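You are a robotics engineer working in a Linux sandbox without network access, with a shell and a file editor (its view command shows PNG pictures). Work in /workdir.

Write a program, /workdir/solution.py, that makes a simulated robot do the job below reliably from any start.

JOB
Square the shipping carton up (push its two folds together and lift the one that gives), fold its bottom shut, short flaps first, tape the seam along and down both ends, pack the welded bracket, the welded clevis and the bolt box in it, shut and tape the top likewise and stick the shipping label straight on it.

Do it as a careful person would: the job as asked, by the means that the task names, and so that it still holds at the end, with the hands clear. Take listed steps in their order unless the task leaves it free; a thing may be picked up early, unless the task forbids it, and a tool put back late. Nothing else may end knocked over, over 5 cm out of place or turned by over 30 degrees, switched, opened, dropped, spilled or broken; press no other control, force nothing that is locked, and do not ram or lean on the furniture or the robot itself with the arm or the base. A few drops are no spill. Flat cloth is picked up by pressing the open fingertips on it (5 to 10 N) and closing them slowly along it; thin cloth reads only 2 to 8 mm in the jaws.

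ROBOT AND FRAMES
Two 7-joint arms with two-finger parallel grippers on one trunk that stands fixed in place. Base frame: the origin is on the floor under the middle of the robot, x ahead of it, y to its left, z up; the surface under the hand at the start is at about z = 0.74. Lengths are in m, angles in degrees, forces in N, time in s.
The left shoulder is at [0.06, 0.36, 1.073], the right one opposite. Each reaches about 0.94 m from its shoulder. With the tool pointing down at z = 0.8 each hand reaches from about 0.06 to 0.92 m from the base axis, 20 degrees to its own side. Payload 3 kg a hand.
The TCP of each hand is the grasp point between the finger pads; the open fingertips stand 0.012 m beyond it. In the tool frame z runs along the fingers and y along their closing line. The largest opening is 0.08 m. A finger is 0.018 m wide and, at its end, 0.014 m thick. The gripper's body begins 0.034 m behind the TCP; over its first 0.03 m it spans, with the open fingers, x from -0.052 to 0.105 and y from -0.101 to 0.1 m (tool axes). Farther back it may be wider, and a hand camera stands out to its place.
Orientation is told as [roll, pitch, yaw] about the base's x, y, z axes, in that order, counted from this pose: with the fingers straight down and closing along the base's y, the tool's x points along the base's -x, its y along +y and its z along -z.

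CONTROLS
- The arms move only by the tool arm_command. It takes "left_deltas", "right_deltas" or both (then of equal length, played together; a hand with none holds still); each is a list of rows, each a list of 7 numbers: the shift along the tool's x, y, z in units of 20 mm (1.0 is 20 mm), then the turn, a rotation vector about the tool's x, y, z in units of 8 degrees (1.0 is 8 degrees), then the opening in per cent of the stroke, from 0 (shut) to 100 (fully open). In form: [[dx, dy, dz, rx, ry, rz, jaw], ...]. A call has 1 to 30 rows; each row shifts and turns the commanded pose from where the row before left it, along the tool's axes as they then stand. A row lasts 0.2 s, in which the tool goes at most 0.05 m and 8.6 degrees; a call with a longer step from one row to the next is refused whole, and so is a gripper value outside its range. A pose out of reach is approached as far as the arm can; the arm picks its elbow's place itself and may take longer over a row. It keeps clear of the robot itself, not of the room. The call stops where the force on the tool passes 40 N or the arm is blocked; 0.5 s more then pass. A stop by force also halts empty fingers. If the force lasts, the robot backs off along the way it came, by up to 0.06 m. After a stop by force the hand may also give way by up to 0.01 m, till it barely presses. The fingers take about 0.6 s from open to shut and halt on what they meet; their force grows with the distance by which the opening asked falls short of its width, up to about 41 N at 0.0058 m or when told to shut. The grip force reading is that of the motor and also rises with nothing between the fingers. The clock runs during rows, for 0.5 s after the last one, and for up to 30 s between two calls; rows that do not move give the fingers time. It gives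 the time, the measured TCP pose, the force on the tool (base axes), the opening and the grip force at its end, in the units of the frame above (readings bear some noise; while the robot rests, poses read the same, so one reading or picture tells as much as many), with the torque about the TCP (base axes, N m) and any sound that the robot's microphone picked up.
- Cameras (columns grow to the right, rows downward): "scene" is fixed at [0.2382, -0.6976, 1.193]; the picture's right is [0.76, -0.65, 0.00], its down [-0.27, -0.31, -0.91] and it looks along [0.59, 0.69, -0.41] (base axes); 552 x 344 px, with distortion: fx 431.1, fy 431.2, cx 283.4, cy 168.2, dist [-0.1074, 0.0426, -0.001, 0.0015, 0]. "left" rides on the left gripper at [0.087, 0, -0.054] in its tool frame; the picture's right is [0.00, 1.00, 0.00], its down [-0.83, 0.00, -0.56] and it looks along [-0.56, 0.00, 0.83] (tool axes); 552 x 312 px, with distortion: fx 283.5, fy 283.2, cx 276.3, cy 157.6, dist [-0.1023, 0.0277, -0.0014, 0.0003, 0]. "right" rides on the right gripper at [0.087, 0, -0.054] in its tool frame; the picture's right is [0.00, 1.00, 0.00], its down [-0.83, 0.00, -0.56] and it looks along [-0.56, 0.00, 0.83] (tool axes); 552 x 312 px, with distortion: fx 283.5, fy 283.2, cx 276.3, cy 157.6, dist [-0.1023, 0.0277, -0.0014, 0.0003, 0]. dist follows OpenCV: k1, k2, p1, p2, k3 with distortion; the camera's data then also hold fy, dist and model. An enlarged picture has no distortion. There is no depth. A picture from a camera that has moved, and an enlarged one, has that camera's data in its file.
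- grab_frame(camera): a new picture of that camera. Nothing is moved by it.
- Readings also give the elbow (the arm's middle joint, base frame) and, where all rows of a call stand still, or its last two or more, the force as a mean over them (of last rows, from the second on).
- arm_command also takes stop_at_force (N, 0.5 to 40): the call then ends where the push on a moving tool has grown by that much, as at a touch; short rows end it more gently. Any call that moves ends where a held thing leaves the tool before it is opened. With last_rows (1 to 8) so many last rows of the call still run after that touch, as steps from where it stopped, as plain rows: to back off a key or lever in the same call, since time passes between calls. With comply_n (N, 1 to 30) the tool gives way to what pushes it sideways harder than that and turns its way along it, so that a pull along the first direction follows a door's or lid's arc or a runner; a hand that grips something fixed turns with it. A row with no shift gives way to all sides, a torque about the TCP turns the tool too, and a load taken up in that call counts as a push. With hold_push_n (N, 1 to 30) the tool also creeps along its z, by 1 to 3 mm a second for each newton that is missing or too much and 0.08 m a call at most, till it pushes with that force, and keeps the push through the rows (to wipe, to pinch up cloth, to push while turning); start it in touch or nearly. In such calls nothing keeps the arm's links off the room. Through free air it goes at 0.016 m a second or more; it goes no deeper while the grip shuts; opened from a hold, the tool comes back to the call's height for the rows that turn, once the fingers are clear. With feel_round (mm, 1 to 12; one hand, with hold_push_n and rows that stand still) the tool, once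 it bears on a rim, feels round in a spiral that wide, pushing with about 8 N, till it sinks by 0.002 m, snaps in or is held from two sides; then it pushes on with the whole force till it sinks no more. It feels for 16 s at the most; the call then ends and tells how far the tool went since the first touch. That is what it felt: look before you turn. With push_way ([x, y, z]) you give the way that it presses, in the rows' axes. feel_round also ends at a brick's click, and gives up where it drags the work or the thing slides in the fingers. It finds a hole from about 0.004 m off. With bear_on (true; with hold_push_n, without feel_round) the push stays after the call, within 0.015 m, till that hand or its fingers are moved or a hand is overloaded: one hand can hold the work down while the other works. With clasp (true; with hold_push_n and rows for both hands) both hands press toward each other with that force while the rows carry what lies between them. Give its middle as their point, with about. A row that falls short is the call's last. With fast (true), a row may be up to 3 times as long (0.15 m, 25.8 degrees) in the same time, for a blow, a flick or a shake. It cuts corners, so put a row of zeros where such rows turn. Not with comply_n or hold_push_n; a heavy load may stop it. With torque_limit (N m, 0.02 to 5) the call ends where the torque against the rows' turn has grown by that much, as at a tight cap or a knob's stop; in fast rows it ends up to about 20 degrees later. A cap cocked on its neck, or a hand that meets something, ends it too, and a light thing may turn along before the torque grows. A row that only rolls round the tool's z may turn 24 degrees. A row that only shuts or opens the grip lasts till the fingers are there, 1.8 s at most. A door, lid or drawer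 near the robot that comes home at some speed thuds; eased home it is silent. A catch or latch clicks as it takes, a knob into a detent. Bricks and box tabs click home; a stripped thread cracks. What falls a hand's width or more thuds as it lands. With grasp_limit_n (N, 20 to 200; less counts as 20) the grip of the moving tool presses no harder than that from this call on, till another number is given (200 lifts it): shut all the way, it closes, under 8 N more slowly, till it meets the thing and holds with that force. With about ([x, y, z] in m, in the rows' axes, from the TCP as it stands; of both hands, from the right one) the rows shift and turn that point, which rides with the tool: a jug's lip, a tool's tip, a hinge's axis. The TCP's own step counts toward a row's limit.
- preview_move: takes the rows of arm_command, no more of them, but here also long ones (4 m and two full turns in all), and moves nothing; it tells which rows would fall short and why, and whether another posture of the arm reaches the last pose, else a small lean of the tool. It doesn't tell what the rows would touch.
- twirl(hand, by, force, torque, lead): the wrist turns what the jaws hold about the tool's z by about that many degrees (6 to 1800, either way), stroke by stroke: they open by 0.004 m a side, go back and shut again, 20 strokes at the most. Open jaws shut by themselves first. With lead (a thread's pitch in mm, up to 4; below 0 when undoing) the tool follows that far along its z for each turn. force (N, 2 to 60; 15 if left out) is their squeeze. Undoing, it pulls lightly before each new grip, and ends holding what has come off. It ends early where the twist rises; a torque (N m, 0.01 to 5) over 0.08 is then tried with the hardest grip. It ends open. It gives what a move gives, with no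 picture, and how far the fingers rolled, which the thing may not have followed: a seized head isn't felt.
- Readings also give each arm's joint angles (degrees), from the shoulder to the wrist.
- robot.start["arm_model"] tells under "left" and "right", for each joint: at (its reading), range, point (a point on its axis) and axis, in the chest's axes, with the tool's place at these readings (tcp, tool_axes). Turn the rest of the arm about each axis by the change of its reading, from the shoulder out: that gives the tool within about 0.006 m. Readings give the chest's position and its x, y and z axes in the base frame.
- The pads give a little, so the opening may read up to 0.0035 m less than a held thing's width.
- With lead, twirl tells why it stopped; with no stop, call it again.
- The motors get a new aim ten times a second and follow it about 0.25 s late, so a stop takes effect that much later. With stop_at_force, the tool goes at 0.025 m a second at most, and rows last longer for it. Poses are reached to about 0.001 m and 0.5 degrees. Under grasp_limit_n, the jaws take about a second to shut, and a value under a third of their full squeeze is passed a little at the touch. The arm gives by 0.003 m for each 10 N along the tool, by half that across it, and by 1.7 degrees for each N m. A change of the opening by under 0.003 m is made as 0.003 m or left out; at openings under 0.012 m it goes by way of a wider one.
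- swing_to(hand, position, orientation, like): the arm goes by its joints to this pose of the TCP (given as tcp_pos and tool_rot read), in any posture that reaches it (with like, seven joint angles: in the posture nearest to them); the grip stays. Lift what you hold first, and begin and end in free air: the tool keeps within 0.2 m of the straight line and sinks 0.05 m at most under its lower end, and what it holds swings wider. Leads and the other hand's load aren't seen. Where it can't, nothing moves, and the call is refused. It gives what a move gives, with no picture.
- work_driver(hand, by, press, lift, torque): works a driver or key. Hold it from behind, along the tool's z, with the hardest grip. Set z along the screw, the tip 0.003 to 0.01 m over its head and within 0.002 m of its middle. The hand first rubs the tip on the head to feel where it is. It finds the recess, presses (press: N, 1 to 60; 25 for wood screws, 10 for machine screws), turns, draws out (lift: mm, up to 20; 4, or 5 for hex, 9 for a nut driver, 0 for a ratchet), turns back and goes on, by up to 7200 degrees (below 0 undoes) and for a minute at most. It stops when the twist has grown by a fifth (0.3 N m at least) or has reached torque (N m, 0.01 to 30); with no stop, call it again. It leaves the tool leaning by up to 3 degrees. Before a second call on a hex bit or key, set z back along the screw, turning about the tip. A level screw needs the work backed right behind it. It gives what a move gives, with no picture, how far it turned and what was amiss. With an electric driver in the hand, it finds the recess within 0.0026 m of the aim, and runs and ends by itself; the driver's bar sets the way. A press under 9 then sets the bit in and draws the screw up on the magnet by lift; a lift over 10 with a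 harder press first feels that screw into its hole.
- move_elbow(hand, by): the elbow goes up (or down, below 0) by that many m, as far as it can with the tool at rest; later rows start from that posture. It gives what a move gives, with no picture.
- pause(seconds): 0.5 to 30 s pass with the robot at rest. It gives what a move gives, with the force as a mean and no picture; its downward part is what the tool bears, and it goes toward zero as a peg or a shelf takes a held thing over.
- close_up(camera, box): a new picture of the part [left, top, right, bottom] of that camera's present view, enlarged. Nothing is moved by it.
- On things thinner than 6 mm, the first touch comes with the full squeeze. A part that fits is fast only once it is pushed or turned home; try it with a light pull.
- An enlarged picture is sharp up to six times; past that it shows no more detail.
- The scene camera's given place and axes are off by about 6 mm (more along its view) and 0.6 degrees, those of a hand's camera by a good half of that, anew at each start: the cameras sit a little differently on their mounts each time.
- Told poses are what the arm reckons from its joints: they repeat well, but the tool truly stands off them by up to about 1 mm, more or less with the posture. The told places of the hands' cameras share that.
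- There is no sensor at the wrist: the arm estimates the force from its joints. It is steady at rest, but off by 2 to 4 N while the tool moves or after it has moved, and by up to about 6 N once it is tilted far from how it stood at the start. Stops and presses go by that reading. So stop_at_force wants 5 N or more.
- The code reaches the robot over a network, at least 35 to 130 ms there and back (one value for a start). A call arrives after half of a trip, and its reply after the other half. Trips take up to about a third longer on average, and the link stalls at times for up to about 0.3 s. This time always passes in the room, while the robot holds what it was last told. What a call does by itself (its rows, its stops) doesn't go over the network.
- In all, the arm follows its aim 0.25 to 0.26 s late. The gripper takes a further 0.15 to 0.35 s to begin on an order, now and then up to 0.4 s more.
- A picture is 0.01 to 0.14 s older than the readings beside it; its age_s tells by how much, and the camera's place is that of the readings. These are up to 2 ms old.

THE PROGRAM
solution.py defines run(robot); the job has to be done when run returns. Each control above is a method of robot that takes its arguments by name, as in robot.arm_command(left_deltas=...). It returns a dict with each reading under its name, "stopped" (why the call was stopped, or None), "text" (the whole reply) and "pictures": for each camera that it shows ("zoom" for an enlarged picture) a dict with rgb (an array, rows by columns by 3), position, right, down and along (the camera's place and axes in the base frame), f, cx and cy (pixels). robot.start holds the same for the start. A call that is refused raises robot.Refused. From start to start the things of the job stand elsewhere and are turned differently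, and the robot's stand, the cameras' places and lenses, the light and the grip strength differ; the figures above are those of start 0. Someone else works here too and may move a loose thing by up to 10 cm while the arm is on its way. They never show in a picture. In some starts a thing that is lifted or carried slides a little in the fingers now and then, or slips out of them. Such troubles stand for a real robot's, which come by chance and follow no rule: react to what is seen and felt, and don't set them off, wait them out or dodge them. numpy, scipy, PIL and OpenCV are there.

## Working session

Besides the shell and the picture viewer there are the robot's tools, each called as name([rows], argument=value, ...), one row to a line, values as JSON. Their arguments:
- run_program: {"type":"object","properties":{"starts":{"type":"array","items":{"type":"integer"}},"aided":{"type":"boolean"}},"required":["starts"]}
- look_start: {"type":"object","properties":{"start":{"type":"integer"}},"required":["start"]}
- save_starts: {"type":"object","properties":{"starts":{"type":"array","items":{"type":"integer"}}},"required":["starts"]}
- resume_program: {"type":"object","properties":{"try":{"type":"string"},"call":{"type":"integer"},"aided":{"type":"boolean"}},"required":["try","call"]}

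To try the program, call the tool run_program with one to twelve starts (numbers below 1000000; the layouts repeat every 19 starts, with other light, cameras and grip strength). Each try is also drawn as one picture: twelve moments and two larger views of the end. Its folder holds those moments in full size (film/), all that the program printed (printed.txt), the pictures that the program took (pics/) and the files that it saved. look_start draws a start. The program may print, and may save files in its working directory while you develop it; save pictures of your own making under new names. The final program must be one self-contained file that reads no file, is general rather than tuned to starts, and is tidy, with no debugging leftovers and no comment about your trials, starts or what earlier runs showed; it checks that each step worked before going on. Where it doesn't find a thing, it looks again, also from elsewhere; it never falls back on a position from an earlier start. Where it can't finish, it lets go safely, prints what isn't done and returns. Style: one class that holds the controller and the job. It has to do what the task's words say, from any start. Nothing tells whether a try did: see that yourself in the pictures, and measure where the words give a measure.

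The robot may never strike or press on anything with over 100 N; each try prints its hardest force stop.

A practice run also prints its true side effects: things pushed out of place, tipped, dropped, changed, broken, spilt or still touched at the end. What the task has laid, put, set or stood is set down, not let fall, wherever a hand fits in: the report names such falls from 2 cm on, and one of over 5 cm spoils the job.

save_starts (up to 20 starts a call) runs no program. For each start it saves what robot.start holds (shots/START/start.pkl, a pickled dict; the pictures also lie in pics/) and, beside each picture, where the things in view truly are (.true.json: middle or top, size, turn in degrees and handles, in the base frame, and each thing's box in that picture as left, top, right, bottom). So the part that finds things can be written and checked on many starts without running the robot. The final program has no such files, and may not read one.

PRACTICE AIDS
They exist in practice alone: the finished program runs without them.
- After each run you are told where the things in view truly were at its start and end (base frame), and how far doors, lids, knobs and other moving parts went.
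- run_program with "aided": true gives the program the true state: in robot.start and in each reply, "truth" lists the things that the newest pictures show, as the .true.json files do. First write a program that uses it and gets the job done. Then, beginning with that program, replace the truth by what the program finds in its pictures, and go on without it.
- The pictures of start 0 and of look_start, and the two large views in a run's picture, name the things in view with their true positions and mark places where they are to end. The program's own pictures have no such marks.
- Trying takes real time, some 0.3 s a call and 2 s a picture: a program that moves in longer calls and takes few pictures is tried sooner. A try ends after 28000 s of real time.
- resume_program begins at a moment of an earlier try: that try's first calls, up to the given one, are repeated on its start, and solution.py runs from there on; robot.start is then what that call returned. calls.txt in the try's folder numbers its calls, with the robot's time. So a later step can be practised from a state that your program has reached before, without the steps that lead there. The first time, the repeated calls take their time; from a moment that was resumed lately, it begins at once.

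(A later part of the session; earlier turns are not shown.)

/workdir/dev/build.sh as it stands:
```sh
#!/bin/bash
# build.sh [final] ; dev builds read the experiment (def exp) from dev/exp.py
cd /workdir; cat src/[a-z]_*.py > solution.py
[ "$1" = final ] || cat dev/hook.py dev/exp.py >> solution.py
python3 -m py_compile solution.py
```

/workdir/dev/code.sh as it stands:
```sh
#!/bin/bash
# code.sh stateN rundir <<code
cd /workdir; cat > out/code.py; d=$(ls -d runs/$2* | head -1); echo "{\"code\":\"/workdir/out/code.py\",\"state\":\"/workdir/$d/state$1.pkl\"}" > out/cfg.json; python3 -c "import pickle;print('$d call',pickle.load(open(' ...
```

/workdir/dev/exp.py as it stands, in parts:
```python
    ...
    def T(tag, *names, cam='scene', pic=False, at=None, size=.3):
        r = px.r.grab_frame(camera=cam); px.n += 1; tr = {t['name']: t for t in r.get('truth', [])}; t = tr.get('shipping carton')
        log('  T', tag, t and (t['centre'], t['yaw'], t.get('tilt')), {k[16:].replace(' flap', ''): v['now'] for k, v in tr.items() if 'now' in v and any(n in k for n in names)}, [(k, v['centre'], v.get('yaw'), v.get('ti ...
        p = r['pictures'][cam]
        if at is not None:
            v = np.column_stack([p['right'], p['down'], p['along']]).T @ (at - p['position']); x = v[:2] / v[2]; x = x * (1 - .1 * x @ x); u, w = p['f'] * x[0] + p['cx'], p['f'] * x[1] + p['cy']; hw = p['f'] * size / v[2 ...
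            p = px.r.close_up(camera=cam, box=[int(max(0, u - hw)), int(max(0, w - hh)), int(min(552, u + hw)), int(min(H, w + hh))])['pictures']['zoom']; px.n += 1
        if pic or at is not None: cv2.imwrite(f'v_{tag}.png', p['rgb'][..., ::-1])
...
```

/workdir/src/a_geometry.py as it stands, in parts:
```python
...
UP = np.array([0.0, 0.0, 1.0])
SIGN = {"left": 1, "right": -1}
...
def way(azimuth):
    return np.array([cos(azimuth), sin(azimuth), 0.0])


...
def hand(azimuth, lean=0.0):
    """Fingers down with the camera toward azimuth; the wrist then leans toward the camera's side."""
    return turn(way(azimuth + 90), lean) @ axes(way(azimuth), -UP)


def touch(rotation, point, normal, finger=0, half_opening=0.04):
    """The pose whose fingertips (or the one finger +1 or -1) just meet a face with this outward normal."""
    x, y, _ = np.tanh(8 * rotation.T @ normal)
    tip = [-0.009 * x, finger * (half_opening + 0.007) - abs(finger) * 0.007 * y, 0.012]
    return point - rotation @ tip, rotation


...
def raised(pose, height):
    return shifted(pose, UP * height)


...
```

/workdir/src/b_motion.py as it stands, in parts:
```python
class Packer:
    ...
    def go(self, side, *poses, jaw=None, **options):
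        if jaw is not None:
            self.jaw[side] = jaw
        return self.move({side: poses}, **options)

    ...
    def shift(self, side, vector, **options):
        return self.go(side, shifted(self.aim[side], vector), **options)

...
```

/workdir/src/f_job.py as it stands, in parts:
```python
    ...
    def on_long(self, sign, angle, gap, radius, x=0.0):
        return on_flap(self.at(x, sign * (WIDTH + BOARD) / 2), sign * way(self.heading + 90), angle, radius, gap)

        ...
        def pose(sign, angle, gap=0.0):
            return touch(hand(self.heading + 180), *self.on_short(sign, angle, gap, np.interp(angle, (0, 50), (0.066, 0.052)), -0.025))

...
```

run_program(starts=[100,101,102,103,104,105,106,107,108,109], aided=true)

```text
start 100: the program ran to its end; ended at 154 s after 114 calls; force stops 0; side effects: none; picture: runs/060_start100/film.png
truly, at the start (base frame, m): shipping carton middle [0.713, -0.323, 0.742], turned -73.0 degrees; welded bracket middle [0.687, -0.113, 0.759], turned -3.0 degrees; shipping carton inside top [0.67, -0.336, 0.818], turned -73.0 degrees; welded clevis middle [0.78, 0.083, 0.759], turned 149.0 degrees; bolt box middle [0.718, -0.015, 0.756], turned 123.0 degrees; shipping label middle [0.852, -0.087, 0.815], turned -106.0 degrees; shipping carton left bottom flap middle [0.621, -0.314, 0.748], turned to 0.0 degrees (shut 90.0, open 0.0); shipping carton front bottom flap middle [0.628, -0.349, 0.742], turned to 0.0 degrees (shut 90.0, open 0.0); shipping carton left wall middle [0.702, -0.289, 0.748], turned to 2.0 degrees (shut 90.0, open 0.0); shipping carton back bottom flap middle [0.672, -0.492, 0.751], turned to 0.0 degrees (shut 90.0, open 0.0); shipping carton right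 bottom flap middle [0.686, -0.525, 0.744], turned to -0.0 degrees (shut 90.0, open 0.0); shipping carton back wall middle [0.757, -0.466, 0.751], turned to 178.0 degrees (shut 90.0, open 0.0); shipping carton left top flap middle [0.784, -0.264, 0.748], turned to 0.0 degrees (shut 90.0, open 0.0)
truly, at the end (base frame, m): shipping carton middle [0.713, -0.323, 0.742], turned -73.0 degrees; welded bracket middle [0.687, -0.113, 0.759], turned -3.0 degrees; shipping carton inside top [0.67, -0.336, 0.818], turned -73.0 degrees; welded clevis middle [0.781, 0.084, 0.759], turned 149.0 degrees; bolt box middle [0.718, -0.015, 0.756], turned 123.0 degrees; shipping label middle [0.852, -0.087, 0.815], turned -106.0 degrees; red tape gun middle [0.752, -0.702, 0.769], turned 32.0 degrees; label feeder middle [0.877, -0.094, 0.777], turned -106.0 degrees; shipping carton right bottom flap middle [0.686, -0.525, 0.744], turned to -0.0 degrees (shut 90.0, open 0.0); shipping carton right wall middle [0.767, -0.5, 0.744], turned to 2.0 degrees (shut 90.0, open 0.0); shipping carton back bottom flap middle [0.672, -0.492, 0.751], turned to 0.0 degrees (shut 90.0, open 0.0); shipping carton back wall middle [0.757, -0.466, 0.751], turned to 178.0 degrees (shut 90.0, open 0.0); shipping carton right top flap middle [0.848, -0.475, 0.744], turned to -0.0 degrees (shut 90.0, open 0.0); shipping carton back top flap middle [0.841, -0.44, 0.751], turned to 0.0 degrees (shut 90.0, open 0.0); shipping carton left top flap middle [0.784, -0.264, 0.748], turned to 0.0 degrees (shut 90.0, open 0.0); box file middle [1.14, 0.23, 0.92], turned -90.0 degrees
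truly, parts that move: shipping carton left bottom flap turns from 90 (shut) to 0 (open) degrees: 0 at the start, 0 to 0 on the way, 0 at the end; shipping carton front bottom flap turns from 90 (shut) to 0 (open) degrees: 0 at the start, 0 to 0 on the way, 0 at the end; shipping carton left wall turns from 90 (shut) to 0 (open) degrees: 2 at the start, 2 to 2 on the way, 2 at the end; shipping carton back bottom flap turns from 90 (shut) to 0 (open) degrees: 0 at the start, 0 to 0 on the way, 0 at the end; shipping carton right bottom flap turns from 90 (shut) to 0 (open) degrees: -0 at the start, -0 to -0 on the way, -0 at the end; shipping carton back wall turns from 90 (shut) to 0 (open) degrees: 178 at the start, 178 to 178 on the way, 178 at the end; shipping carton left top flap turns from 90 (shut) to 0 (open) degrees: 0 at the start, 0 to 0 on the way, 0 at the end; shipping carton front top flap turns from 90 (shut) to 0 (open) degrees: 0 at the start, 0 to 0 on the way, 0 at the end

start 101: the program ran to its end; ended at 157 s after 114 calls; force stops 0; side effects: none; picture: runs/060_start101/film.png
truly, at the start (base frame, m): shipping carton middle [0.675, -0.211, 0.742], turned -101.0 degrees; welded bracket middle [0.672, 0.165, 0.759], turned -119.0 degrees; shipping carton inside top [0.631, -0.202, 0.818], turned -101.0 degrees; welded clevis middle [0.675, -0.002, 0.759], turned 35.0 degrees; bolt box middle [0.816, 0.178, 0.756], turned 114.0 degrees; shipping label middle [0.83, -0.02, 0.815], turned -109.0 degrees; shipping carton front bottom flap middle [0.588, -0.194, 0.742], turned to 0.0 degrees (shut 90.0, open 0.0); shipping carton back bottom flap middle [0.559, -0.341, 0.751], turned to 0.0 degrees (shut 90.0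, open 0.0); shipping carton left bottom flap middle [0.598, -0.16, 0.748], turned to 0.0 degrees (shut 90.0, open 0.0); shipping carton right bottom flap middle [0.556, -0.376, 0.744], turned to -0.0 degrees (shut 90.0, open 0.0); shipping carton left wall middle [0.682, -0.177, 0.748], turned to 2.0 degrees (shut 90.0, open 0.0); shipping carton back wall middle [0.646, -0.358, 0.751], turned to 178.0 degrees (shut 90.0, open 0.0); shipping carton left top flap middle [0.765, -0.193, 0.748], turned to 0.0 degrees (shut 90.0, open 0.0); shipping carton front top flap middle [0.762, -0.228, 0.742], turned to 0.0 degrees (shut 90.0, open 0.0); shipping carton back top flap middle [0.733, -0.375, 0.751], turned to 0.0 degrees (shut 90.0, open 0.0)
truly, at the end (base frame, m): shipping carton middle [0.675, -0.211, 0.742], turned -101.0 degrees; welded bracket middle [0.672, 0.165, 0.759], turned -119.0 degrees; shipping carton inside top [0.631, -0.202, 0.818], turned -101.0 degrees; welded clevis middle [0.675, -0.002, 0.759], turned 35.0 degrees; bolt box middle [0.82, 0.18, 0.756], turned 114.0 degrees; shipping label middle [0.83, -0.02, 0.815], turned -109.0 degrees; red tape gun middle [0.739, -0.566, 0.769], turned 29.0 degrees; label feeder middle [0.854, -0.028, 0.777], turned -109.0 degrees; shipping carton right top flap middle [0.722, -0.409, 0.744], turned to -0.0 degrees (shut 90.0, open 0.0); shipping carton right wall middle [0.639, -0.393, 0.744], turned to 2.0 degrees (shut 90.0, open 0.0); shipping carton back top flap middle [0.733, -0.375, 0.751], turned to 0.0 degrees (shut 90.0, open 0.0); shipping carton back wall middle [0.646, -0.358, 0.751], turned to 178.0 degrees (shut 90.0, open 0.0); shipping carton right bottom flap middle [0.556, -0.376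, 0.744], turned to -0.0 degrees (shut 90.0, open 0.0); shipping carton back bottom flap middle [0.559, -0.341, 0.751], turned to 0.0 degrees (shut 90.0, open 0.0); box file middle [1.14, 0.28, 0.92], turned -90.0 degrees; sticky notes middle [1.17, 0.14, 0.745], turned -78.0 degrees
truly, parts that move: shipping carton front bottom flap turns from 90 (shut) to 0 (open) degrees: 0 at the start, 0 to 0 on the way, 0 at the end; shipping carton back bottom flap turns from 90 (shut) to 0 (open) degrees: 0 at the start, 0 to 0 on the way, 0 at the end; shipping carton left bottom flap turns from 90 (shut) to 0 (open) degrees: 0 at the start, 0 to 0 on the way, 0 at the end; shipping carton right bottom flap turns from 90 (shut) to 0 (open) degrees: -0 at the start, -0 to -0 on the way, -0 at the end; shipping carton left wall turns from 90 (shut) to 0 (open) degrees: 2 at the start, 2 to 2 on the way, 2 at the end; shipping carton back wall turns from 90 (shut) to 0 (open) degrees: 178 at the start, 178 to 178 on the way, 178 at the end; shipping carton left top flap turns from 90 (shut) to 0 (open) degrees: 0 at the start, 0 to 0 on the way, 0 at the end; shipping carton front top flap turns from 90 (shut) to 0 (open) degrees: 0 at the start, 0 to 0 on the way, 0 at the end

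start 102: the program ran to its end; ended at 156 s after 114 calls; force stops 0; side effects: none; picture: runs/060_start102/film.png
truly, at the start (base frame, m): shipping carton middle [0.695, -0.197, 0.742], turned -79.0 degrees; welded bracket middle [0.691, 0.17, 0.759], turned 160.0 degrees; shipping carton inside top [0.652, -0.205, 0.818], turned -79.0 degrees; welded clevis middle [0.806, 0.173, 0.759], turned -112.0 degrees; bolt box middle [0.676, 0.048, 0.756], turned 170.0 degrees; shipping label middle [0.764, 0.011, 0.815], turned -89.0 degrees; shipping carton back bottom flap middle [0.637, -0.361, 0.751], turned to 0.0 degrees (shut 90.0, open 0.0); shipping carton front bottom flap middle [0.608, -0.214, 0.742], turned to 0.0 degrees (shut 90.0, open 0.0); shipping carton left bottom flap middle [0.605, -0.178, 0.748], turned to 0.0 degrees (shut 90.0, open 0.0); shipping carton right bottom flap middle [0.647, -0.394, 0.744], turned to -0.0 degrees (shut 90.0, open 0.0); label feeder middle [0.79, 0.012, 0.777], turned -89.0 degrees; shipping carton back wall middle [0.724, -0.344, 0.751], turned to 178.0 degrees (shut 90.0, open 0.0); shipping carton left wall middle [0.689, -0.162, 0.748], turned to 2.0 degrees (shut 90.0, open 0.0)
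truly, at the end (base frame, m): shipping carton middle [0.695, -0.197, 0.742], turned -79.0 degrees; welded bracket middle [0.691, 0.17, 0.759], turned 160.0 degrees; shipping carton inside top [0.652, -0.205, 0.818], turned -79.0 degrees; welded clevis middle [0.806, 0.173, 0.759], turned -113.0 degrees; bolt box middle [0.676, 0.048, 0.756], turned 170.0 degrees; shipping label middle [0.764, 0.011, 0.815], turned -89.0 degrees; red tape gun middle [0.756, -0.525, 0.769], turned 14.0 degrees; label feeder middle [0.79, 0.012, 0.777], turned -89.0 degrees; shipping carton right bottom flap middle [0.647, -0.394, 0.744], turned to -0.0 degrees (shut 90.0, open 0.0); shipping carton right wall middle [0.731, -0.379, 0.744], turned to 2.0 degrees (shut 90.0, open 0.0); shipping carton back bottom flap middle [0.637, -0.361, 0.751], turned to 0.0 degrees (shut 90.0, open 0.0); shipping carton back wall middle [0.724, -0.344, 0.751], turned to 178.0 degrees (shut 90.0, open 0.0); shipping carton back top flap middle [0.811, -0.327, 0.751], turned to 0.0 degrees (shut 90.0, open 0.0); shipping carton left top flap middle [0.772, -0.146, 0.748], turned to 0.0 degrees (shut 90.0, open 0.0); shipping carton left wall middle [0.689, -0.162, 0.748], turned to 2.0 degrees (shut 90.0, open 0.0); shipping carton front top flap middle [0.783, -0.18, 0.742], turned to 0.0 degrees (shut 90.0, open 0.0)
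truly, parts that move: shipping carton back bottom flap turns from 90 (shut) to 0 (open) degrees: 0 at the start, 0 to 0 on the way, 0 at the end; shipping carton front bottom flap turns from 90 (shut) to 0 (open) degrees: 0 at the start, 0 to 0 on the way, 0 at the end; shipping carton left bottom flap turns from 90 (shut) to 0 (open) degrees: 0 at the start, 0 to 0 on the way, 0 at the end; shipping carton right bottom flap turns from 90 (shut) to 0 (open) degrees: -0 at the start, -0 to -0 on the way, -0 at the end; shipping carton back wall turns from 90 (shut) to 0 (open) degrees: 178 at the start, 178 to 178 on the way, 178 at the end; shipping carton left wall turns from 90 (shut) to 0 (open) degrees: 2 at the start, 2 to 2 on the way, 2 at the end; shipping carton back top flap turns from 90 (shut) to 0 (open) degrees: 0 at the start, 0 to 0 on the way, 0 at the end; shipping carton front top flap turns from 90 (shut) to 0 (open) degrees: 0 at the start, 0 to 0 on the way, 0 at the end

start 103: the program ran to its end; ended at 150 s after 106 calls; force stops 0; side effects: none; picture: runs/060_start103/film.png
truly, at the start (base frame, m): shipping carton middle [0.722, -0.087, 0.742], turned -84.0 degrees; welded bracket middle [0.773, 0.327, 0.759], turned 53.0 degrees; shipping carton inside top [0.678, -0.092, 0.818], turned -84.0 degrees; welded clevis middle [0.59, 0.06, 0.759], turned 172.0 degrees; bolt box middle [0.649, 0.181, 0.756], turned -57.0 degrees; shipping label middle [0.803, 0.145, 0.815], turned -124.0 degrees; shipping carton back bottom flap middle [0.65, -0.246, 0.751], turned to 0.0 degrees (shut 90.0, open 0.0); shipping carton right bottom flap middle [0.658, -0.28, 0.744], turned to -0.0 degrees (shut 90.0, open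 0.0); shipping carton front bottom flap middle [0.634, -0.097, 0.742], turned to 0.0 degrees (shut 90.0, open 0.0); shipping carton back wall middle [0.738, -0.237, 0.751], turned to 178.0 degrees (shut 90.0, open 0.0); shipping carton left bottom flap middle [0.634, -0.062, 0.748], turned to 0.0 degrees (shut 90.0, open 0.0); shipping carton right wall middle [0.742, -0.272, 0.744], turned to 2.0 degrees (shut 90.0, open 0.0); shipping carton left wall middle [0.719, -0.053, 0.748], turned to 2.0 degrees (shut 90.0, open 0.0); shipping carton back top flap middle [0.827, -0.227, 0.751], turned to 0.0 degrees (shut 90.0, open 0.0); shipping carton right top flap middle [0.827, -0.262, 0.744], turned to -0.0 degrees (shut 90.0, open 0.0); label feeder middle [0.825, 0.131, 0.777], turned -124.0 degrees
truly, at the end (base frame, m): welded bracket middle [0.775, 0.325, 0.759], turned 51.0 degrees; shipping carton inside top [0.678, -0.092, 0.818], turned -84.0 degrees; welded clevis middle [0.59, 0.06, 0.759], turned 172.0 degrees; bolt box middle [0.649, 0.181, 0.756], turned -57.0 degrees; shipping label middle [0.803, 0.145, 0.815], turned -124.0 degrees; red tape gun middle [0.723, -0.498, 0.769], turned -2.0 degrees; label feeder middle [0.825, 0.131, 0.777], turned -124.0 degrees; shipping carton right bottom flap middle [0.658, -0.28, 0.744], turned to -0.0 degrees (shut 90.0, open 0.0); shipping carton right wall middle [0.742, -0.272, 0.744], turned to 2.0 degrees (shut 90.0, open 0.0); shipping carton back bottom flap middle [0.65, -0.246, 0.751], turned to 0.0 degrees (shut 90.0, open 0.0); shipping carton back wall middle [0.738, -0.237, 0.751], turned to 178.0 degrees (shut 90.0, open 0.0); box file middle [1.14, 0.38, 0.92], turned -90.0 degrees; shipping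 carton right top flap middle [0.827, -0.262, 0.744], turned to -0.0 degrees (shut 90.0, open 0.0); shipping carton back top flap middle [0.827, -0.227, 0.751], turned to 0.0 degrees (shut 90.0, open 0.0); shipping carton left top flap middle [0.803, -0.043, 0.748], turned to 0.0 degrees (shut 90.0, open 0.0); shipping carton left wall middle [0.719, -0.053, 0.748], turned to 2.0 degrees (shut 90.0, open 0.0)
truly, parts that move: shipping carton back bottom flap turns from 90 (shut) to 0 (open) degrees: 0 at the start, 0 to 0 on the way, 0 at the end; shipping carton right bottom flap turns from 90 (shut) to 0 (open) degrees: -0 at the start, -0 to -0 on the way, -0 at the end; shipping carton front bottom flap turns from 90 (shut) to 0 (open) degrees: 0 at the start, 0 to 0 on the way, 0 at the end; shipping carton back wall turns from 90 (shut) to 0 (open) degrees: 178 at the start, 178 to 178 on the way, 178 at the end; shipping carton left bottom flap turns from 90 (shut) to 0 (open) degrees: 0 at the start, 0 to 0 on the way, 0 at the end; shipping carton right wall turns from 90 (shut) to 0 (open) degrees: 2 at the start, 2 to 2 on the way, 2 at the end; shipping carton left wall turns from 90 (shut) to 0 (open) degrees: 2 at the start, 2 to 2 on the way, 2 at the end; shipping carton back top flap turns from 90 (shut) to 0 (open) degrees: 0 at the start, 0 to 0 on the way, 0 at the end

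start 104: the program ran to its end; ended at 157 s after 114 calls; force stops 0; side effects: none; picture: runs/060_start104/film.png
truly, at the start (base frame, m): shipping carton middle [0.73, -0.225, 0.742], turned -90.0 degrees; welded bracket middle [0.693, -0.057, 0.759], turned -128.0 degrees; shipping carton inside top [0.685, -0.225, 0.818], turned -90.0 degrees; welded clevis middle [0.646, 0.134, 0.759], turned -104.0 degrees; bolt box middle [0.768, 0.122, 0.756], turned 112.0 degrees; shipping label middle [0.82, -0.01, 0.815], turned -90.0 degrees; shipping carton back bottom flap middle [0.641, -0.375, 0.751], turned to 0.0 degrees (shut 90.0, open 0.0); shipping carton front bottom flap middle [0.641, -0.225, 0.742], turned to 0.0 degrees (shut 90.0, open 0.0); shipping carton left bottom flap middle [0.645, -0.19, 0.748], turned to 0.0 degrees (shut 90.0, open 0.0); shipping carton right bottom flap middle [0.645, -0.41, 0.744], turned to -0.0 degrees (shut 90.0, open 0.0); label feeder middle [0.846, -0.01, 0.777], turned -90.0 degrees; shipping carton back wall middle [0.73, -0.375, 0.751], turned to 178.0 degrees (shut 90.0, open 0.0); shipping carton left wall middle [0.73, -0.19, 0.748], turned to 2.0 degrees (shut 90.0, open 0.0); shipping carton right wall middle [0.73, -0.41, 0.744], turned to 2.0 degrees (shut 90.0, open 0.0); shipping carton back top flap middle [0.819, -0.375, 0.751], turned to 0.0 degrees (shut 90.0, open 0.0); shipping carton left top flap middle [0.815, -0.19, 0.748], turned to 0.0 degrees (shut 90.0, open 0.0)
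truly, at the end (base frame, m): welded bracket middle [0.693, -0.057, 0.759], turned -128.0 degrees; shipping carton inside top [0.685, -0.225, 0.818], turned -90.0 degrees; welded clevis middle [0.642, 0.135, 0.759], turned -103.0 degrees; bolt box middle [0.768, 0.122, 0.756], turned 112.0 degrees; shipping label middle [0.82, -0.01, 0.815], turned -90.0 degrees; red tape gun middle [0.744, -0.604, 0.769], turned 9.0 degrees; shipping carton right wall middle [0.73, -0.41, 0.744], turned to 2.0 degrees (shut 90.0, open 0.0); shipping carton right bottom flap middle [0.645, -0.41, 0.744], turned to -0.0 degrees (shut 90.0, open 0.0); label feeder middle [0.846, -0.01, 0.777], turned -90.0 degrees; shipping carton right top flap middle [0.815, -0.41, 0.744], turned to -0.0 degrees (shut 90.0, open 0.0); shipping carton back wall middle [0.73, -0.375, 0.751], turned to 178.0 degrees (shut 90.0, open 0.0); shipping carton back bottom flap middle [0.641, -0.375, 0.751], turned to 0.0 degrees (shut 90.0, open 0.0); shipping carton back top flap middle [0.819, -0.375, 0.751], turned to 0.0 degrees (shut 90.0, open 0.0); shipping carton left bottom flap middle [0.645, -0.19, 0.748], turned to 0.0 degrees (shut 90.0, open 0.0); shipping carton left wall middle [0.73, -0.19, 0.748], turned to 2.0 degrees (shut 90.0, open 0.0); shipping carton front bottom flap middle [0.641, -0.225, 0.742], turned to 0.0 degrees (shut 90.0, open 0.0)
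truly, parts that move: shipping carton back bottom flap turns from 90 (shut) to 0 (open) degrees: 0 at the start, 0 to 0 on the way, 0 at the end; shipping carton front bottom flap turns from 90 (shut) to 0 (open) degrees: 0 at the start, 0 to 0 on the way, 0 at the end; shipping carton left bottom flap turns from 90 (shut) to 0 (open) degrees: 0 at the start, 0 to 0 on the way, 0 at the end; shipping carton right bottom flap turns from 90 (shut) to 0 (open) degrees: -0 at the start, -0 to -0 on the way, -0 at the end; shipping carton back wall turns from 90 (shut) to 0 (open) degrees: 178 at the start, 178 to 178 on the way, 178 at the end; shipping carton left wall turns from 90 (shut) to 0 (open) degrees: 2 at the start, 2 to 2 on the way, 2 at the end; shipping carton right wall turns from 90 (shut) to 0 (open) degrees: 2 at the start, 2 to 2 on the way, 2 at the end; shipping carton back top flap turns from 90 (shut) to 0 (open) degrees: 0 at the start, 0 to 0 on the way, 0 at the end

start 105: the program ran to its end; ended at 155 s after 114 calls; force stops 0; side effects: none; picture: runs/060_start105/film.png
truly, at the start (base frame, m): shipping carton middle [0.767, -0.165, 0.742], turned -101.0 degrees; welded bracket middle [0.672, 0.054, 0.759], turned 148.0 degrees; shipping carton inside top [0.723, -0.156, 0.818], turned -101.0 degrees; welded clevis middle [0.577, 0.12, 0.759], turned -111.0 degrees; bolt box middle [0.811, 0.175, 0.756], turned 39.0 degrees; shipping label middle [0.82, 0.04, 0.815], turned -90.0 degrees; shipping carton back bottom flap middle [0.651, -0.295, 0.751], turned to 0.0 degrees (shut 90.0, open 0.0); shipping carton right bottom flap middle [0.648, -0.33, 0.744], turned to -0.0 degrees (shut 90.0, open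 0.0); shipping carton back wall middle [0.738, -0.312, 0.751], turned to 178.0 degrees (shut 90.0, open 0.0); shipping carton right wall middle [0.731, -0.346, 0.744], turned to 2.0 degrees (shut 90.0, open 0.0); shipping carton front bottom flap middle [0.68, -0.148, 0.742], turned to 0.0 degrees (shut 90.0, open 0.0); shipping carton left bottom flap middle [0.69, -0.114, 0.748], turned to 0.0 degrees (shut 90.0, open 0.0); shipping carton back top flap middle [0.825, -0.329, 0.751], turned to 0.0 degrees (shut 90.0, open 0.0); shipping carton left wall middle [0.774, -0.13, 0.748], turned to 2.0 degrees (shut 90.0, open 0.0); shipping carton right top flap middle [0.815, -0.363, 0.744], turned to -0.0 degrees (shut 90.0, open 0.0); red tape gun middle [0.744, -0.556, 0.769], turned 10.0 degrees
truly, at the end (base frame, m): welded bracket middle [0.672, 0.054, 0.759], turned 148.0 degrees; shipping carton inside top [0.723, -0.156, 0.818], turned -101.0 degrees; welded clevis middle [0.574, 0.12, 0.759], turned -111.0 degrees; bolt box middle [0.811, 0.175, 0.756], turned 39.0 degrees; shipping label middle [0.82, 0.04, 0.815], turned -90.0 degrees; red tape gun middle [0.743, -0.55, 0.769], turned 10.0 degrees; shipping carton right wall middle [0.731, -0.346, 0.744], turned to 2.0 degrees (shut 90.0, open 0.0); shipping carton right top flap middle [0.815, -0.363, 0.744], turned to -0.0 degrees (shut 90.0, open 0.0); shipping carton right bottom flap middle [0.648, -0.33, 0.744], turned to -0.0 degrees (shut 90.0, open 0.0); shipping carton left bottom flap middle [0.69, -0.114, 0.748], turned to 0.0 degrees (shut 90.0, open 0.0); shipping carton back wall middle [0.738, -0.312, 0.751], turned to 178.0 degrees (shut 90.0, open 0.0); label feeder middle [0.846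, 0.04, 0.777], turned -90.0 degrees; shipping carton back top flap middle [0.825, -0.329, 0.751], turned to 0.0 degrees (shut 90.0, open 0.0); shipping carton back bottom flap middle [0.651, -0.295, 0.751], turned to 0.0 degrees (shut 90.0, open 0.0); shipping carton front bottom flap middle [0.68, -0.148, 0.742], turned to 0.0 degrees (shut 90.0, open 0.0); shipping carton left wall middle [0.774, -0.13, 0.748], turned to 2.0 degrees (shut 90.0, open 0.0)
truly, parts that move: shipping carton back bottom flap turns from 90 (shut) to 0 (open) degrees: 0 at the start, 0 to 0 on the way, 0 at the end; shipping carton right bottom flap turns from 90 (shut) to 0 (open) degrees: -0 at the start, -0 to -0 on the way, -0 at the end; shipping carton back wall turns from 90 (shut) to 0 (open) degrees: 178 at the start, 178 to 178 on the way, 178 at the end; shipping carton right wall turns from 90 (shut) to 0 (open) degrees: 2 at the start, 2 to 2 on the way, 2 at the end; shipping carton front bottom flap turns from 90 (shut) to 0 (open) degrees: 0 at the start, 0 to 0 on the way, 0 at the end; shipping carton left bottom flap turns from 90 (shut) to 0 (open) degrees: 0 at the start, 0 to 0 on the way, 0 at the end; shipping carton back top flap turns from 90 (shut) to 0 (open) degrees: 0 at the start, 0 to 0 on the way, 0 at the end; shipping carton left wall turns from 90 (shut) to 0 (open) degrees: 2 at the start, 2 to 2 on the way, 2 at the end

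start 106: the program ran to its end; ended at 86 s after 67 calls; force stops 0; side effects: none; picture: runs/060_start106/film.png
truly, at the start (base frame, m): shipping carton middle [0.738, -0.197, 0.742], turned -110.0 degrees; welded bracket middle [0.693, 0.002, 0.759], turned -113.0 degrees; shipping carton inside top [0.697, -0.182, 0.818], turned -110.0 degrees; welded clevis middle [0.763, 0.276, 0.759], turned 50.0 degrees; bolt box middle [0.689, 0.154, 0.756], turned -27.0 degrees; shipping label middle [0.851, 0.047, 0.815], turned -93.0 degrees; shipping carton back bottom flap middle [0.604, -0.308, 0.751], turned to 0.0 degrees (shut 90.0, open 0.0); shipping carton right bottom flap middle [0.595, -0.342, 0.744], turned to -0.0 degrees (shut 90.0, open 0.0); shipping carton front bottom flap middle [0.655, -0.167, 0.742], turned to 0.0 degrees (shut 90.0, open 0.0); shipping carton left bottom flap middle [0.671, -0.135, 0.748], turned to 0.0 degrees (shut 90.0, open 0.0); shipping carton back wall middle [0.687, -0.338, 0.751], turned to 178.0 degrees (shut 90.0, open 0.0); shipping carton left wall middle [0.75, -0.164, 0.748], turned to 2.0 degrees (shut 90.0, open 0.0); shipping carton back top flap middle [0.77, -0.369, 0.751], turned to 0.0 degrees (shut 90.0, open 0.0); shipping carton front top flap middle [0.822, -0.228, 0.742], turned to 0.0 degrees (shut 90.0, open 0.0); shipping carton left top flap middle [0.83, -0.194, 0.748], turned to 0.0 degrees (shut 90.0, open 0.0)
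truly, at the end (base frame, m): shipping carton middle [0.738, -0.197, 0.742], turned -110.0 degrees; welded bracket middle [0.693, 0.002, 0.759], turned -113.0 degrees; shipping carton inside top [0.697, -0.182, 0.818], turned -110.0 degrees; welded clevis middle [0.76, 0.277, 0.759], turned 47.0 degrees; bolt box middle [0.689, 0.154, 0.756], turned -27.0 degrees; shipping label middle [0.851, 0.047, 0.815], turned -93.0 degrees; red tape gun middle [0.749, -0.574, 0.769], turned 13.0 degrees; label feeder middle [0.877, 0.046, 0.777], turned -93.0 degrees; shipping carton right top flap middle [0.755, -0.4, 0.744], turned to -0.0 degrees (shut 90.0, open 0.0); shipping carton right wall middle [0.675, -0.371, 0.744], turned to 2.0 degrees (shut 90.0, open 0.0); shipping carton back top flap middle [0.77, -0.369, 0.751], turned to 0.0 degrees (shut 90.0, open 0.0); shipping carton back wall middle [0.687, -0.338, 0.751], turned to 178.0 degrees (shut 90.0, open 0.0); shipping carton right bottom flap middle [0.595, -0.342, 0.744], turned to -0.0 degrees (shut 90.0, open 0.0); box file middle [1.14, 0.33, 0.92], turned -90.0 degrees; shipping carton back bottom flap middle [0.604, -0.308, 0.751], turned to 0.0 degrees (shut 90.0, open 0.0)
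truly, parts that move: shipping carton back bottom flap turns from 90 (shut) to 0 (open) degrees: 0 at the start, 0 to 0 on the way, 0 at the end; shipping carton right bottom flap turns from 90 (shut) to 0 (open) degrees: -0 at the start, -0 to -0 on the way, -0 at the end; shipping carton front bottom flap turns from 90 (shut) to 0 (open) degrees: 0 at the start, 0 to 0 on the way, 0 at the end; shipping carton left bottom flap turns from 90 (shut) to 0 (open) degrees: 0 at the start, 0 to 0 on the way, 0 at the end; shipping carton back wall turns from 90 (shut) to 0 (open) degrees: 178 at the start, 178 to 178 on the way, 178 at the end; shipping carton left wall turns from 90 (shut) to 0 (open) degrees: 2 at the start, 2 to 2 on the way, 2 at the end; shipping carton back top flap turns from 90 (shut) to 0 (open) degrees: 0 at the start, 0 to 0 on the way, 0 at the end; shipping carton front top flap turns from 90 (shut) to 0 (open) degrees: 0 at the start, 0 to 0 on the way, 0 at the end

start 107: the program ran to its end; ended at 116 s after 84 calls; force stops 0; side effects: none; picture: runs/060_start107/film.png
truly, at the start (base frame, m): shipping carton middle [0.78, -0.225, 0.742], turned -90.0 degrees; welded bracket middle [0.704, -0.079, 0.759], turned -180.0 degrees; shipping carton inside top [0.735, -0.225, 0.818], turned -90.0 degrees; welded clevis middle [0.716, 0.167, 0.759], turned 44.0 degrees; bolt box middle [0.774, 0.029, 0.756], turned -138.0 degrees; shipping label middle [0.87, -0.01, 0.815], turned -90.0 degrees; shipping carton back bottom flap middle [0.691, -0.375, 0.751], turned to 0.0 degrees (shut 90.0, open 0.0); shipping carton right bottom flap middle [0.695, -0.41, 0.744], turned to -0.0 degrees (shut 90.0, open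 0.0); shipping carton front bottom flap middle [0.691, -0.225, 0.742], turned to 0.0 degrees (shut 90.0, open 0.0); shipping carton left bottom flap middle [0.695, -0.19, 0.748], turned to 0.0 degrees (shut 90.0, open 0.0); shipping carton back wall middle [0.78, -0.375, 0.751], turned to 178.0 degrees (shut 90.0, open 0.0); label feeder middle [0.896, -0.01, 0.777], turned -90.0 degrees; shipping carton left wall middle [0.78, -0.19, 0.748], turned to 2.0 degrees (shut 90.0, open 0.0)
truly, at the end (base frame, m): welded bracket middle [0.704, -0.079, 0.759], turned -180.0 degrees; shipping carton inside top [0.735, -0.225, 0.818], turned -90.0 degrees; welded clevis middle [0.714, 0.168, 0.759], turned 44.0 degrees; bolt box middle [0.774, 0.029, 0.756], turned -138.0 degrees; shipping label middle [0.87, -0.01, 0.815], turned -90.0 degrees; red tape gun middle [0.753, -0.663, 0.769], turned 12.0 degrees; label feeder middle [0.896, -0.01, 0.777], turned -90.0 degrees; shipping carton right bottom flap middle [0.695, -0.41, 0.744], turned to -0.0 degrees (shut 90.0, open 0.0); shipping carton right wall middle [0.78, -0.41, 0.744], turned to 2.0 degrees (shut 90.0, open 0.0); shipping carton back bottom flap middle [0.691, -0.375, 0.751], turned to 0.0 degrees (shut 90.0, open 0.0); shipping carton back wall middle [0.78, -0.375, 0.751], turned to 178.0 degrees (shut 90.0, open 0.0); shipping carton left bottom flap middle [0.695, -0.19, 0.748], turned to 0.0 degrees (shut 90.0, open 0.0); shipping carton left wall middle [0.78, -0.19, 0.748], turned to 2.0 degrees (shut 90.0, open 0.0); shipping carton back top flap middle [0.869, -0.375, 0.751], turned to 0.0 degrees (shut 90.0, open 0.0); shipping carton left top flap middle [0.865, -0.19, 0.748], turned to 0.0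 degrees (shut 90.0, open 0.0); shipping carton front bottom flap middle [0.691, -0.225, 0.742], turned to 0.0 degrees (shut 90.0, open 0.0)
truly, parts that move: shipping carton back bottom flap turns from 90 (shut) to 0 (open) degrees: 0 at the start, 0 to 0 on the way, 0 at the end; shipping carton right bottom flap turns from 90 (shut) to 0 (open) degrees: -0 at the start, -0 to -0 on the way, -0 at the end; shipping carton front bottom flap turns from 90 (shut) to 0 (open) degrees: 0 at the start, 0 to 0 on the way, 0 at the end; shipping carton left bottom flap turns from 90 (shut) to 0 (open) degrees: 0 at the start, 0 to 0 on the way, 0 at the end; shipping carton back wall turns from 90 (shut) to 0 (open) degrees: 178 at the start, 178 to 178 on the way, 178 at the end; shipping carton left wall turns from 90 (shut) to 0 (open) degrees: 2 at the start, 2 to 2 on the way, 2 at the end; shipping carton back top flap turns from 90 (shut) to 0 (open) degrees: 0 at the start, 0 to 0 on the way, 0 at the end; shipping carton left top flap turns from 90 (shut) to 0 (open) degrees: 0 at the start, 0 to 0 on the way, 0 at the end
RuntimeError: stopped in row 1 (left hand): the held thing left the tool; the commanded pose is now

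start 108: the program ran to its end; ended at 134 s after 99 calls; force stops 0; side effects: none; picture: runs/060_start108/film.png
truly, at the start (base frame, m): shipping carton middle [0.713, -0.201, 0.742], turned -62.0 degrees; welded bracket middle [0.622, 0.031, 0.759], turned -163.0 degrees; shipping carton inside top [0.673, -0.222, 0.818], turned -62.0 degrees; welded clevis middle [0.607, 0.264, 0.759], turned 123.0 degrees; bolt box middle [0.594, 0.161, 0.756], turned 81.0 degrees; shipping label middle [0.778, 0.054, 0.815], turned -60.0 degrees; shipping carton left bottom flap middle [0.621, -0.21, 0.748], turned to 0.0 degrees (shut 90.0, open 0.0); shipping carton front bottom flap middle [0.634, -0.243, 0.742], turned to 0.0 degrees (shut 90.0, open 0.0); label feeder middle [0.8, 0.067, 0.777], turned -60.0 degrees; shipping carton left wall middle [0.696, -0.17, 0.748], turned to 2.0 degrees (shut 90.0, open 0.0); shipping carton back bottom flap middle [0.705, -0.375, 0.751], turned to 0.0 degrees (shut 90.0, open 0.0); shipping carton back wall middle [0.784, -0.333, 0.751], turned to 178.0 degrees (shut 90.0, open 0.0); shipping carton right bottom flap middle [0.725, -0.404, 0.744], turned to -0.0 degrees (shut 90.0, open 0.0); shipping carton left top flap middle [0.771, -0.13, 0.748], turned to 0.0 degrees (shut 90.0, open 0.0); shipping carton front top flap middle [0.791, -0.159, 0.742], turned to 0.0 degrees (shut 90.0, open 0.0); shipping carton back top flap middle [0.862, -0.291, 0.751], turned to 0.0 degrees (shut 90.0, open 0.0)
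truly, at the end (base frame, m): shipping carton middle [0.713, -0.2, 0.742], turned -62.0 degrees; welded bracket middle [0.622, 0.031, 0.759], turned -163.0 degrees; shipping carton inside top [0.673, -0.221, 0.818], turned -62.0 degrees; welded clevis middle [0.693, 0.296, 0.759], turned 123.0 degrees; bolt box middle [0.594, 0.161, 0.756], turned 81.0 degrees; shipping label middle [0.778, 0.054, 0.815], turned -60.0 degrees; red tape gun middle [0.75, -0.529, 0.769], turned 6.0 degrees; shipping carton right bottom flap middle [0.725, -0.404, 0.744], turned to -0.0 degrees (shut 90.0, open 0.0); shipping carton back bottom flap middle [0.705, -0.374, 0.751], turned to 0.0 degrees (shut 90.0, open 0.0); shipping carton back wall middle [0.783, -0.333, 0.751], turned to 178.0 degrees (shut 90.0, open 0.0); label feeder middle [0.8, 0.067, 0.777], turned -60.0 degrees; shipping carton back top flap middle [0.862, -0.291, 0.751], turned to 0.0 degrees (shut 90.0, open 0.0); shipping carton front bottom flap middle [0.634, -0.242, 0.742], turned to 0.0 degrees (shut 90.0, open 0.0); shipping carton left bottom flap middle [0.621, -0.209, 0.748], turned to 0.0 degrees (shut 90.0, open 0.0); shipping carton left wall middle [0.696, -0.169, 0.748], turned to 2.0 degrees (shut 90.0, open 0.0); shipping carton left top flap middle [0.771, -0.129, 0.748], turned to 0.0 degrees (shut 90.0, open 0.0)
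truly, parts that move: shipping carton left bottom flap turns from 90 (shut) to 0 (open) degrees: 0 at the start, 0 to 0 on the way, 0 at the end; shipping carton front bottom flap turns from 90 (shut) to 0 (open) degrees: 0 at the start, 0 to 0 on the way, 0 at the end; shipping carton left wall turns from 90 (shut) to 0 (open) degrees: 2 at the start, 2 to 2 on the way, 2 at the end; shipping carton back bottom flap turns from 90 (shut) to 0 (open) degrees: 0 at the start, 0 to 0 on the way, 0 at the end; shipping carton back wall turns from 90 (shut) to 0 (open) degrees: 178 at the start, 178 to 178 on the way, 178 at the end; shipping carton right bottom flap turns from 90 (shut) to 0 (open) degrees: -0 at the start, -0 to -0 on the way, -0 at the end; shipping carton left top flap turns from 90 (shut) to 0 (open) degrees: 0 at the start, 0 to 0 on the way, 0 at the end; shipping carton front top flap turns from 90 (shut) to 0 (open) degrees: 0 at the start, 0 to 0 on the way, 0 at the end

start 109: the program ran to its end; ended at 157 s after 114 calls; force stops 0; side effects: none; picture: runs/060_start109/film.png
truly, at the start (base frame, m): shipping carton middle [0.73, -0.175, 0.742], turned -90.0 degrees; welded bracket middle [0.719, 0.241, 0.759], turned 88.0 degrees; shipping carton inside top [0.685, -0.175, 0.818], turned -90.0 degrees; welded clevis middle [0.661, 0.15, 0.759], turned 22.0 degrees; bolt box middle [0.608, 0.006, 0.756], turned 144.0 degrees; shipping label middle [0.82, 0.04, 0.815], turned -90.0 degrees; shipping carton front bottom flap middle [0.641, -0.175, 0.742], turned to 0.0 degrees (shut 90.0, open 0.0); shipping carton back bottom flap middle [0.641, -0.325, 0.751], turned to 0.0 degrees (shut 90.0, open 0.0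); shipping carton left bottom flap middle [0.645, -0.14, 0.748], turned to 0.0 degrees (shut 90.0, open 0.0); shipping carton right bottom flap middle [0.645, -0.36, 0.744], turned to -0.0 degrees (shut 90.0, open 0.0); label feeder middle [0.846, 0.04, 0.777], turned -90.0 degrees; shipping carton left wall middle [0.73, -0.14, 0.748], turned to 2.0 degrees (shut 90.0, open 0.0); shipping carton back wall middle [0.73, -0.325, 0.751], turned to 178.0 degrees (shut 90.0, open 0.0); shipping carton right wall middle [0.73, -0.36, 0.744], turned to 2.0 degrees (shut 90.0, open 0.0)
truly, at the end (base frame, m): welded bracket middle [0.712, 0.242, 0.759], turned 88.0 degrees; shipping carton inside top [0.685, -0.175, 0.818], turned -90.0 degrees; welded clevis middle [0.661, 0.15, 0.759], turned 22.0 degrees; bolt box middle [0.608, 0.006, 0.756], turned 144.0 degrees; shipping label middle [0.82, 0.04, 0.815], turned -90.0 degrees; red tape gun middle [0.744, -0.554, 0.769], turned 10.0 degrees; shipping carton right wall middle [0.73, -0.36, 0.744], turned to 2.0 degrees (shut 90.0, open 0.0); shipping carton right bottom flap middle [0.645, -0.36, 0.744], turned to -0.0 degrees (shut 90.0, open 0.0); label feeder middle [0.846, 0.04, 0.777], turned -90.0 degrees; shipping carton right top flap middle [0.815, -0.36, 0.744], turned to -0.0 degrees (shut 90.0, open 0.0); shipping carton back wall middle [0.73, -0.325, 0.751], turned to 178.0 degrees (shut 90.0, open 0.0); shipping carton back bottom flap middle [0.641, -0.325, 0.751], turned to 0.0 degrees (shut 90.0, open 0.0); shipping carton back top flap middle [0.819, -0.325, 0.751], turned to 0.0 degrees (shut 90.0, open 0.0); shipping carton left wall middle [0.73, -0.14, 0.748], turned to 2.0 degrees (shut 90.0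, open 0.0); shipping carton left bottom flap middle [0.645, -0.14, 0.748], turned to 0.0 degrees (shut 90.0, open 0.0); shipping carton left top flap middle [0.815, -0.14, 0.748], turned to 0.0 degrees (shut 90.0, open 0.0)
truly, parts that move: shipping carton front bottom flap turns from 90 (shut) to 0 (open) degrees: 0 at the start, 0 to 0 on the way, 0 at the end; shipping carton back bottom flap turns from 90 (shut) to 0 (open) degrees: 0 at the start, 0 to 0 on the way, 0 at the end; shipping carton left bottom flap turns from 90 (shut) to 0 (open) degrees: 0 at the start, 0 to 0 on the way, 0 at the end; shipping carton right bottom flap turns from 90 (shut) to 0 (open) degrees: -0 at the start, -0 to -0 on the way, -0 at the end; shipping carton left wall turns from 90 (shut) to 0 (open) degrees: 2 at the start, 2 to 2 on the way, 2 at the end; shipping carton back wall turns from 90 (shut) to 0 (open) degrees: 178 at the start, 178 to 178 on the way, 178 at the end; shipping carton right wall turns from 90 (shut) to 0 (open) degrees: 2 at the start, 2 to 2 on the way, 2 at the end; shipping carton right top flap turns from 90 (shut) to 0 (open) degrees: -0 at the start, -0 to -0 on the way, -0 at the end
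```

```bash
cd /workdir; for s in 100 101 102 103 104 105 106 107 108 109; do echo "== $s"; grep "^@" runs/060_start$s/log.txt | python3 -c "
import sys,re
last=None
for l in sys.stdin:
    l=l.strip(); n=np=[float(x) for x in re.findall(r'-?\d+\.?\d*',re.sub(r'^@ \d+','',l))]
    if last is None or len(n)!=len(last) or max([abs(a-b) for a,b in zip(n,last)]+[0])>2.1: print('  ',l[2:].replace('stopped in row','').replace('; the commanded pose is now the measured one','')[:150]); last=n
"; done
```

```text
== 100
   part clevis
   30 grip gun:-52,18,1 t0 w22.0 g26 cle:1,-1,9 t0 w27.9 g26
   32 lift gun:-51,17,13 t14 w21.9 g26 cle:1,-1,9 t0 w27.9 g27
   79 grip gun:-52,18,-0 t0 w22.0 g26 cle:1,-0,10 t0 w27.9 g27
   81 lift gun:-51,18,7 t7 w22.0 g26 cle:0,-1,9 t0 w27.9 g26
   95      gun:-51,18,10 t11 w22.0 g26 cle:0,-0,9 t0 w27.9 g26
   127 grip gun:-51,18,-0 t0 w22.0 g26 cle:2,0,10 t0 w27.9 g26
   129 lift gun:-49,18,17 t20 w22.0 g26 cle:2,-1,10 t0 w27.9 g26
== 101
   part bolt box
   32 grip gun:-54,17,-0 t0 w21.8 g40 bol:4,1,14 t0 w44.4 g40
== 102
   part clevis
   30 grip gun:-54,18,-0 t0 w21.9 g33 cle:2,-0,8 t0 w27.9 g33
   142      gun:-53,17,0 t0 w21.9 g33 cle:2,-0,11 t0 w27.9 g33
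== 103
   part bracket
   40 grip gun:-54,18,-0 t0 w21.9 g44 bra:3,-1,10 t0 w6.0 g44
   141  4 (right hand): the held thing left the tool; the comma gun:-45,9,96 t0 w0.0 g32 bra:3,-0,10 t0 w6.0 g44
== 104
   part clevis
   33 grip gun:-54,17,-0 t0 w21.9 g42 cle:-1,0,9 t0 w27.9 g42
== 105
   part clevis
   33 grip gun:-53,18,-0 t0 w22.0 g32 cle:0,0,8 t0 w27.9 g33
== 106
   part clevis
   23  3 (left hand): the held thing left the tool; the comman gun:99,42,248 t0 w79.9 g0 cle:1,1,159 t0 w0.0 g17
   46 grip gun:-53,17,-0 t0 w22.1 g23 cle:-1,0,9 t0 w27.9 g23
   48 lift gun:-49,17,22 t24 w22.1 g22 cle:-1,0,9 t0 w27.9 g22
   81  3 (left hand): the held thing left the tool; the comman gun:-54,16,100 t0 w79.9 g0 cle:-1,0,39 t0 w0.0 g16
== 107
   part clevis
   32 grip gun:-53,18,0 t0 w22.1 g24 cle:1,0,8 t0 w28.1 g24
   34 lift gun:-48,18,23 t25 w22.1 g24 cle:1,1,9 t0 w28.1 g24
   44  11 (right hand): the held thing left the tool; the comm gun:-2,-32,162 t0 w0.0 g18 cle:0,1,8 t0 w28.1 g24
   78 grip gun:-54,18,0 t0 w22.1 g24 cle:0,1,8 t0 w28.1 g24
   80 lift gun:-48,18,23 t25 w22.1 g24 cle:-0,-0,8 t0 w28.1 g24
   116  3 (left hand): the held thing left the tool; the comman gun:-54,18,100 t0 w79.9 g0 cle:1,-1,40 t0 w17.2 g1
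== 108
   part clevis
   20  3 (left hand): the held thing left the tool; the comman gun:44,62,244 t0 w80.1 g0 cle:-1,1,40 t0 w0.0 g21
   44 grip gun:-52,17,-0 t0 w22.0 g27 cle:0,1,8 t0 w27.9 g27
   46 lift gun:-50,17,14 t16 w22.0 g28 cle:-0,0,8 t0 w27.9 g27
   106 grip gun:-52,17,-0 t0 w22.0 g27 cle:0,-0,9 t0 w27.9 g27
   108 lift gun:-50,17,15 t17 w22.0 g27 cle:1,-0,9 t0 w27.9 g27
== 109
   part bracket
   32 grip gun:-54,18,-0 t0 w22.0 g29 bra:-0,0,9 t0 w5.9 g28
```

```bash
cd /workdir
for s in 103 107; do grep -B7 "held thing" runs/060_start$s/log.txt | grep "^#[0-9]* [0-9]" | sed 's/ q[-0-9,]*//g' | cut -c1-150 | head -5; done
dev/code.sh 3 056_start57 <<'E'
px.n=117
self.places['carton']=np.array([0.646,-0.1817,-9.4755,87.9]); self.jaw['right']=0
self.aim={s:self.pose(s) for s in SIGN}; self.aim['left']=raised(self.aim['left'],-.004)
P=touch(hand(self.heading-90,40),*self.on_long(-1,90,0,0.02,0.02))
self.go('right',raised(P,.02)); self.go('right',raised(P,-.001),step=.004)
T('a','bottom','wall')
for k in range(8):
    self.shift('right',way(self.heading)*.002); T('a','bottom','wall')
for k in range(4):
    self.shift('right',-way(self.heading)*.004); T('b','bottom','wall')
self.shift('right',UP*.02); T('c','bottom','wall')
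E
```

```text
#92 132 look/travel R 708,-508,942 F-2,-1,1 w80.1
#94 136 travel R 678,-507,830 F0,0,1 w80.1
#95 137  R 678,-507,770 F-0,-1,1 w80.1
#96 139 grip R 678,-507,770 F-3,-0,7 w21.9g44
#99 141  R 678,-507,866 F1,0,1 w0.0g32 !! stopped in row 4 (right hand): the held thing left the tool; the commanded pose is now the measured one
#21 34  R 745,-632,868 F0,-1,-5 w22.1g24
#24 38  L 716,168,888 F-0,0,-0 w28.1g24 R 744,-632,889 F-2,-2,-3 w22.1g24
#27 41  L 716,168,889 F-0,0,-2 w28.1g24 R 745,-632,890 F-1,-2,-3 w22.1g24
#30 44  L 716,169,930 F1,-0,-2 w28.1g24 R 745,-632,931 F-0,-2,0 w0.0g18 !! stopped in row 11 (right hand): the held thing left the tool; the commanded
#75 105  L 714,169,869 F1,-1,1 w79.9 R 704,-692,869 F-0,-0,0 w79.9
runs/056_start57 call 117
```

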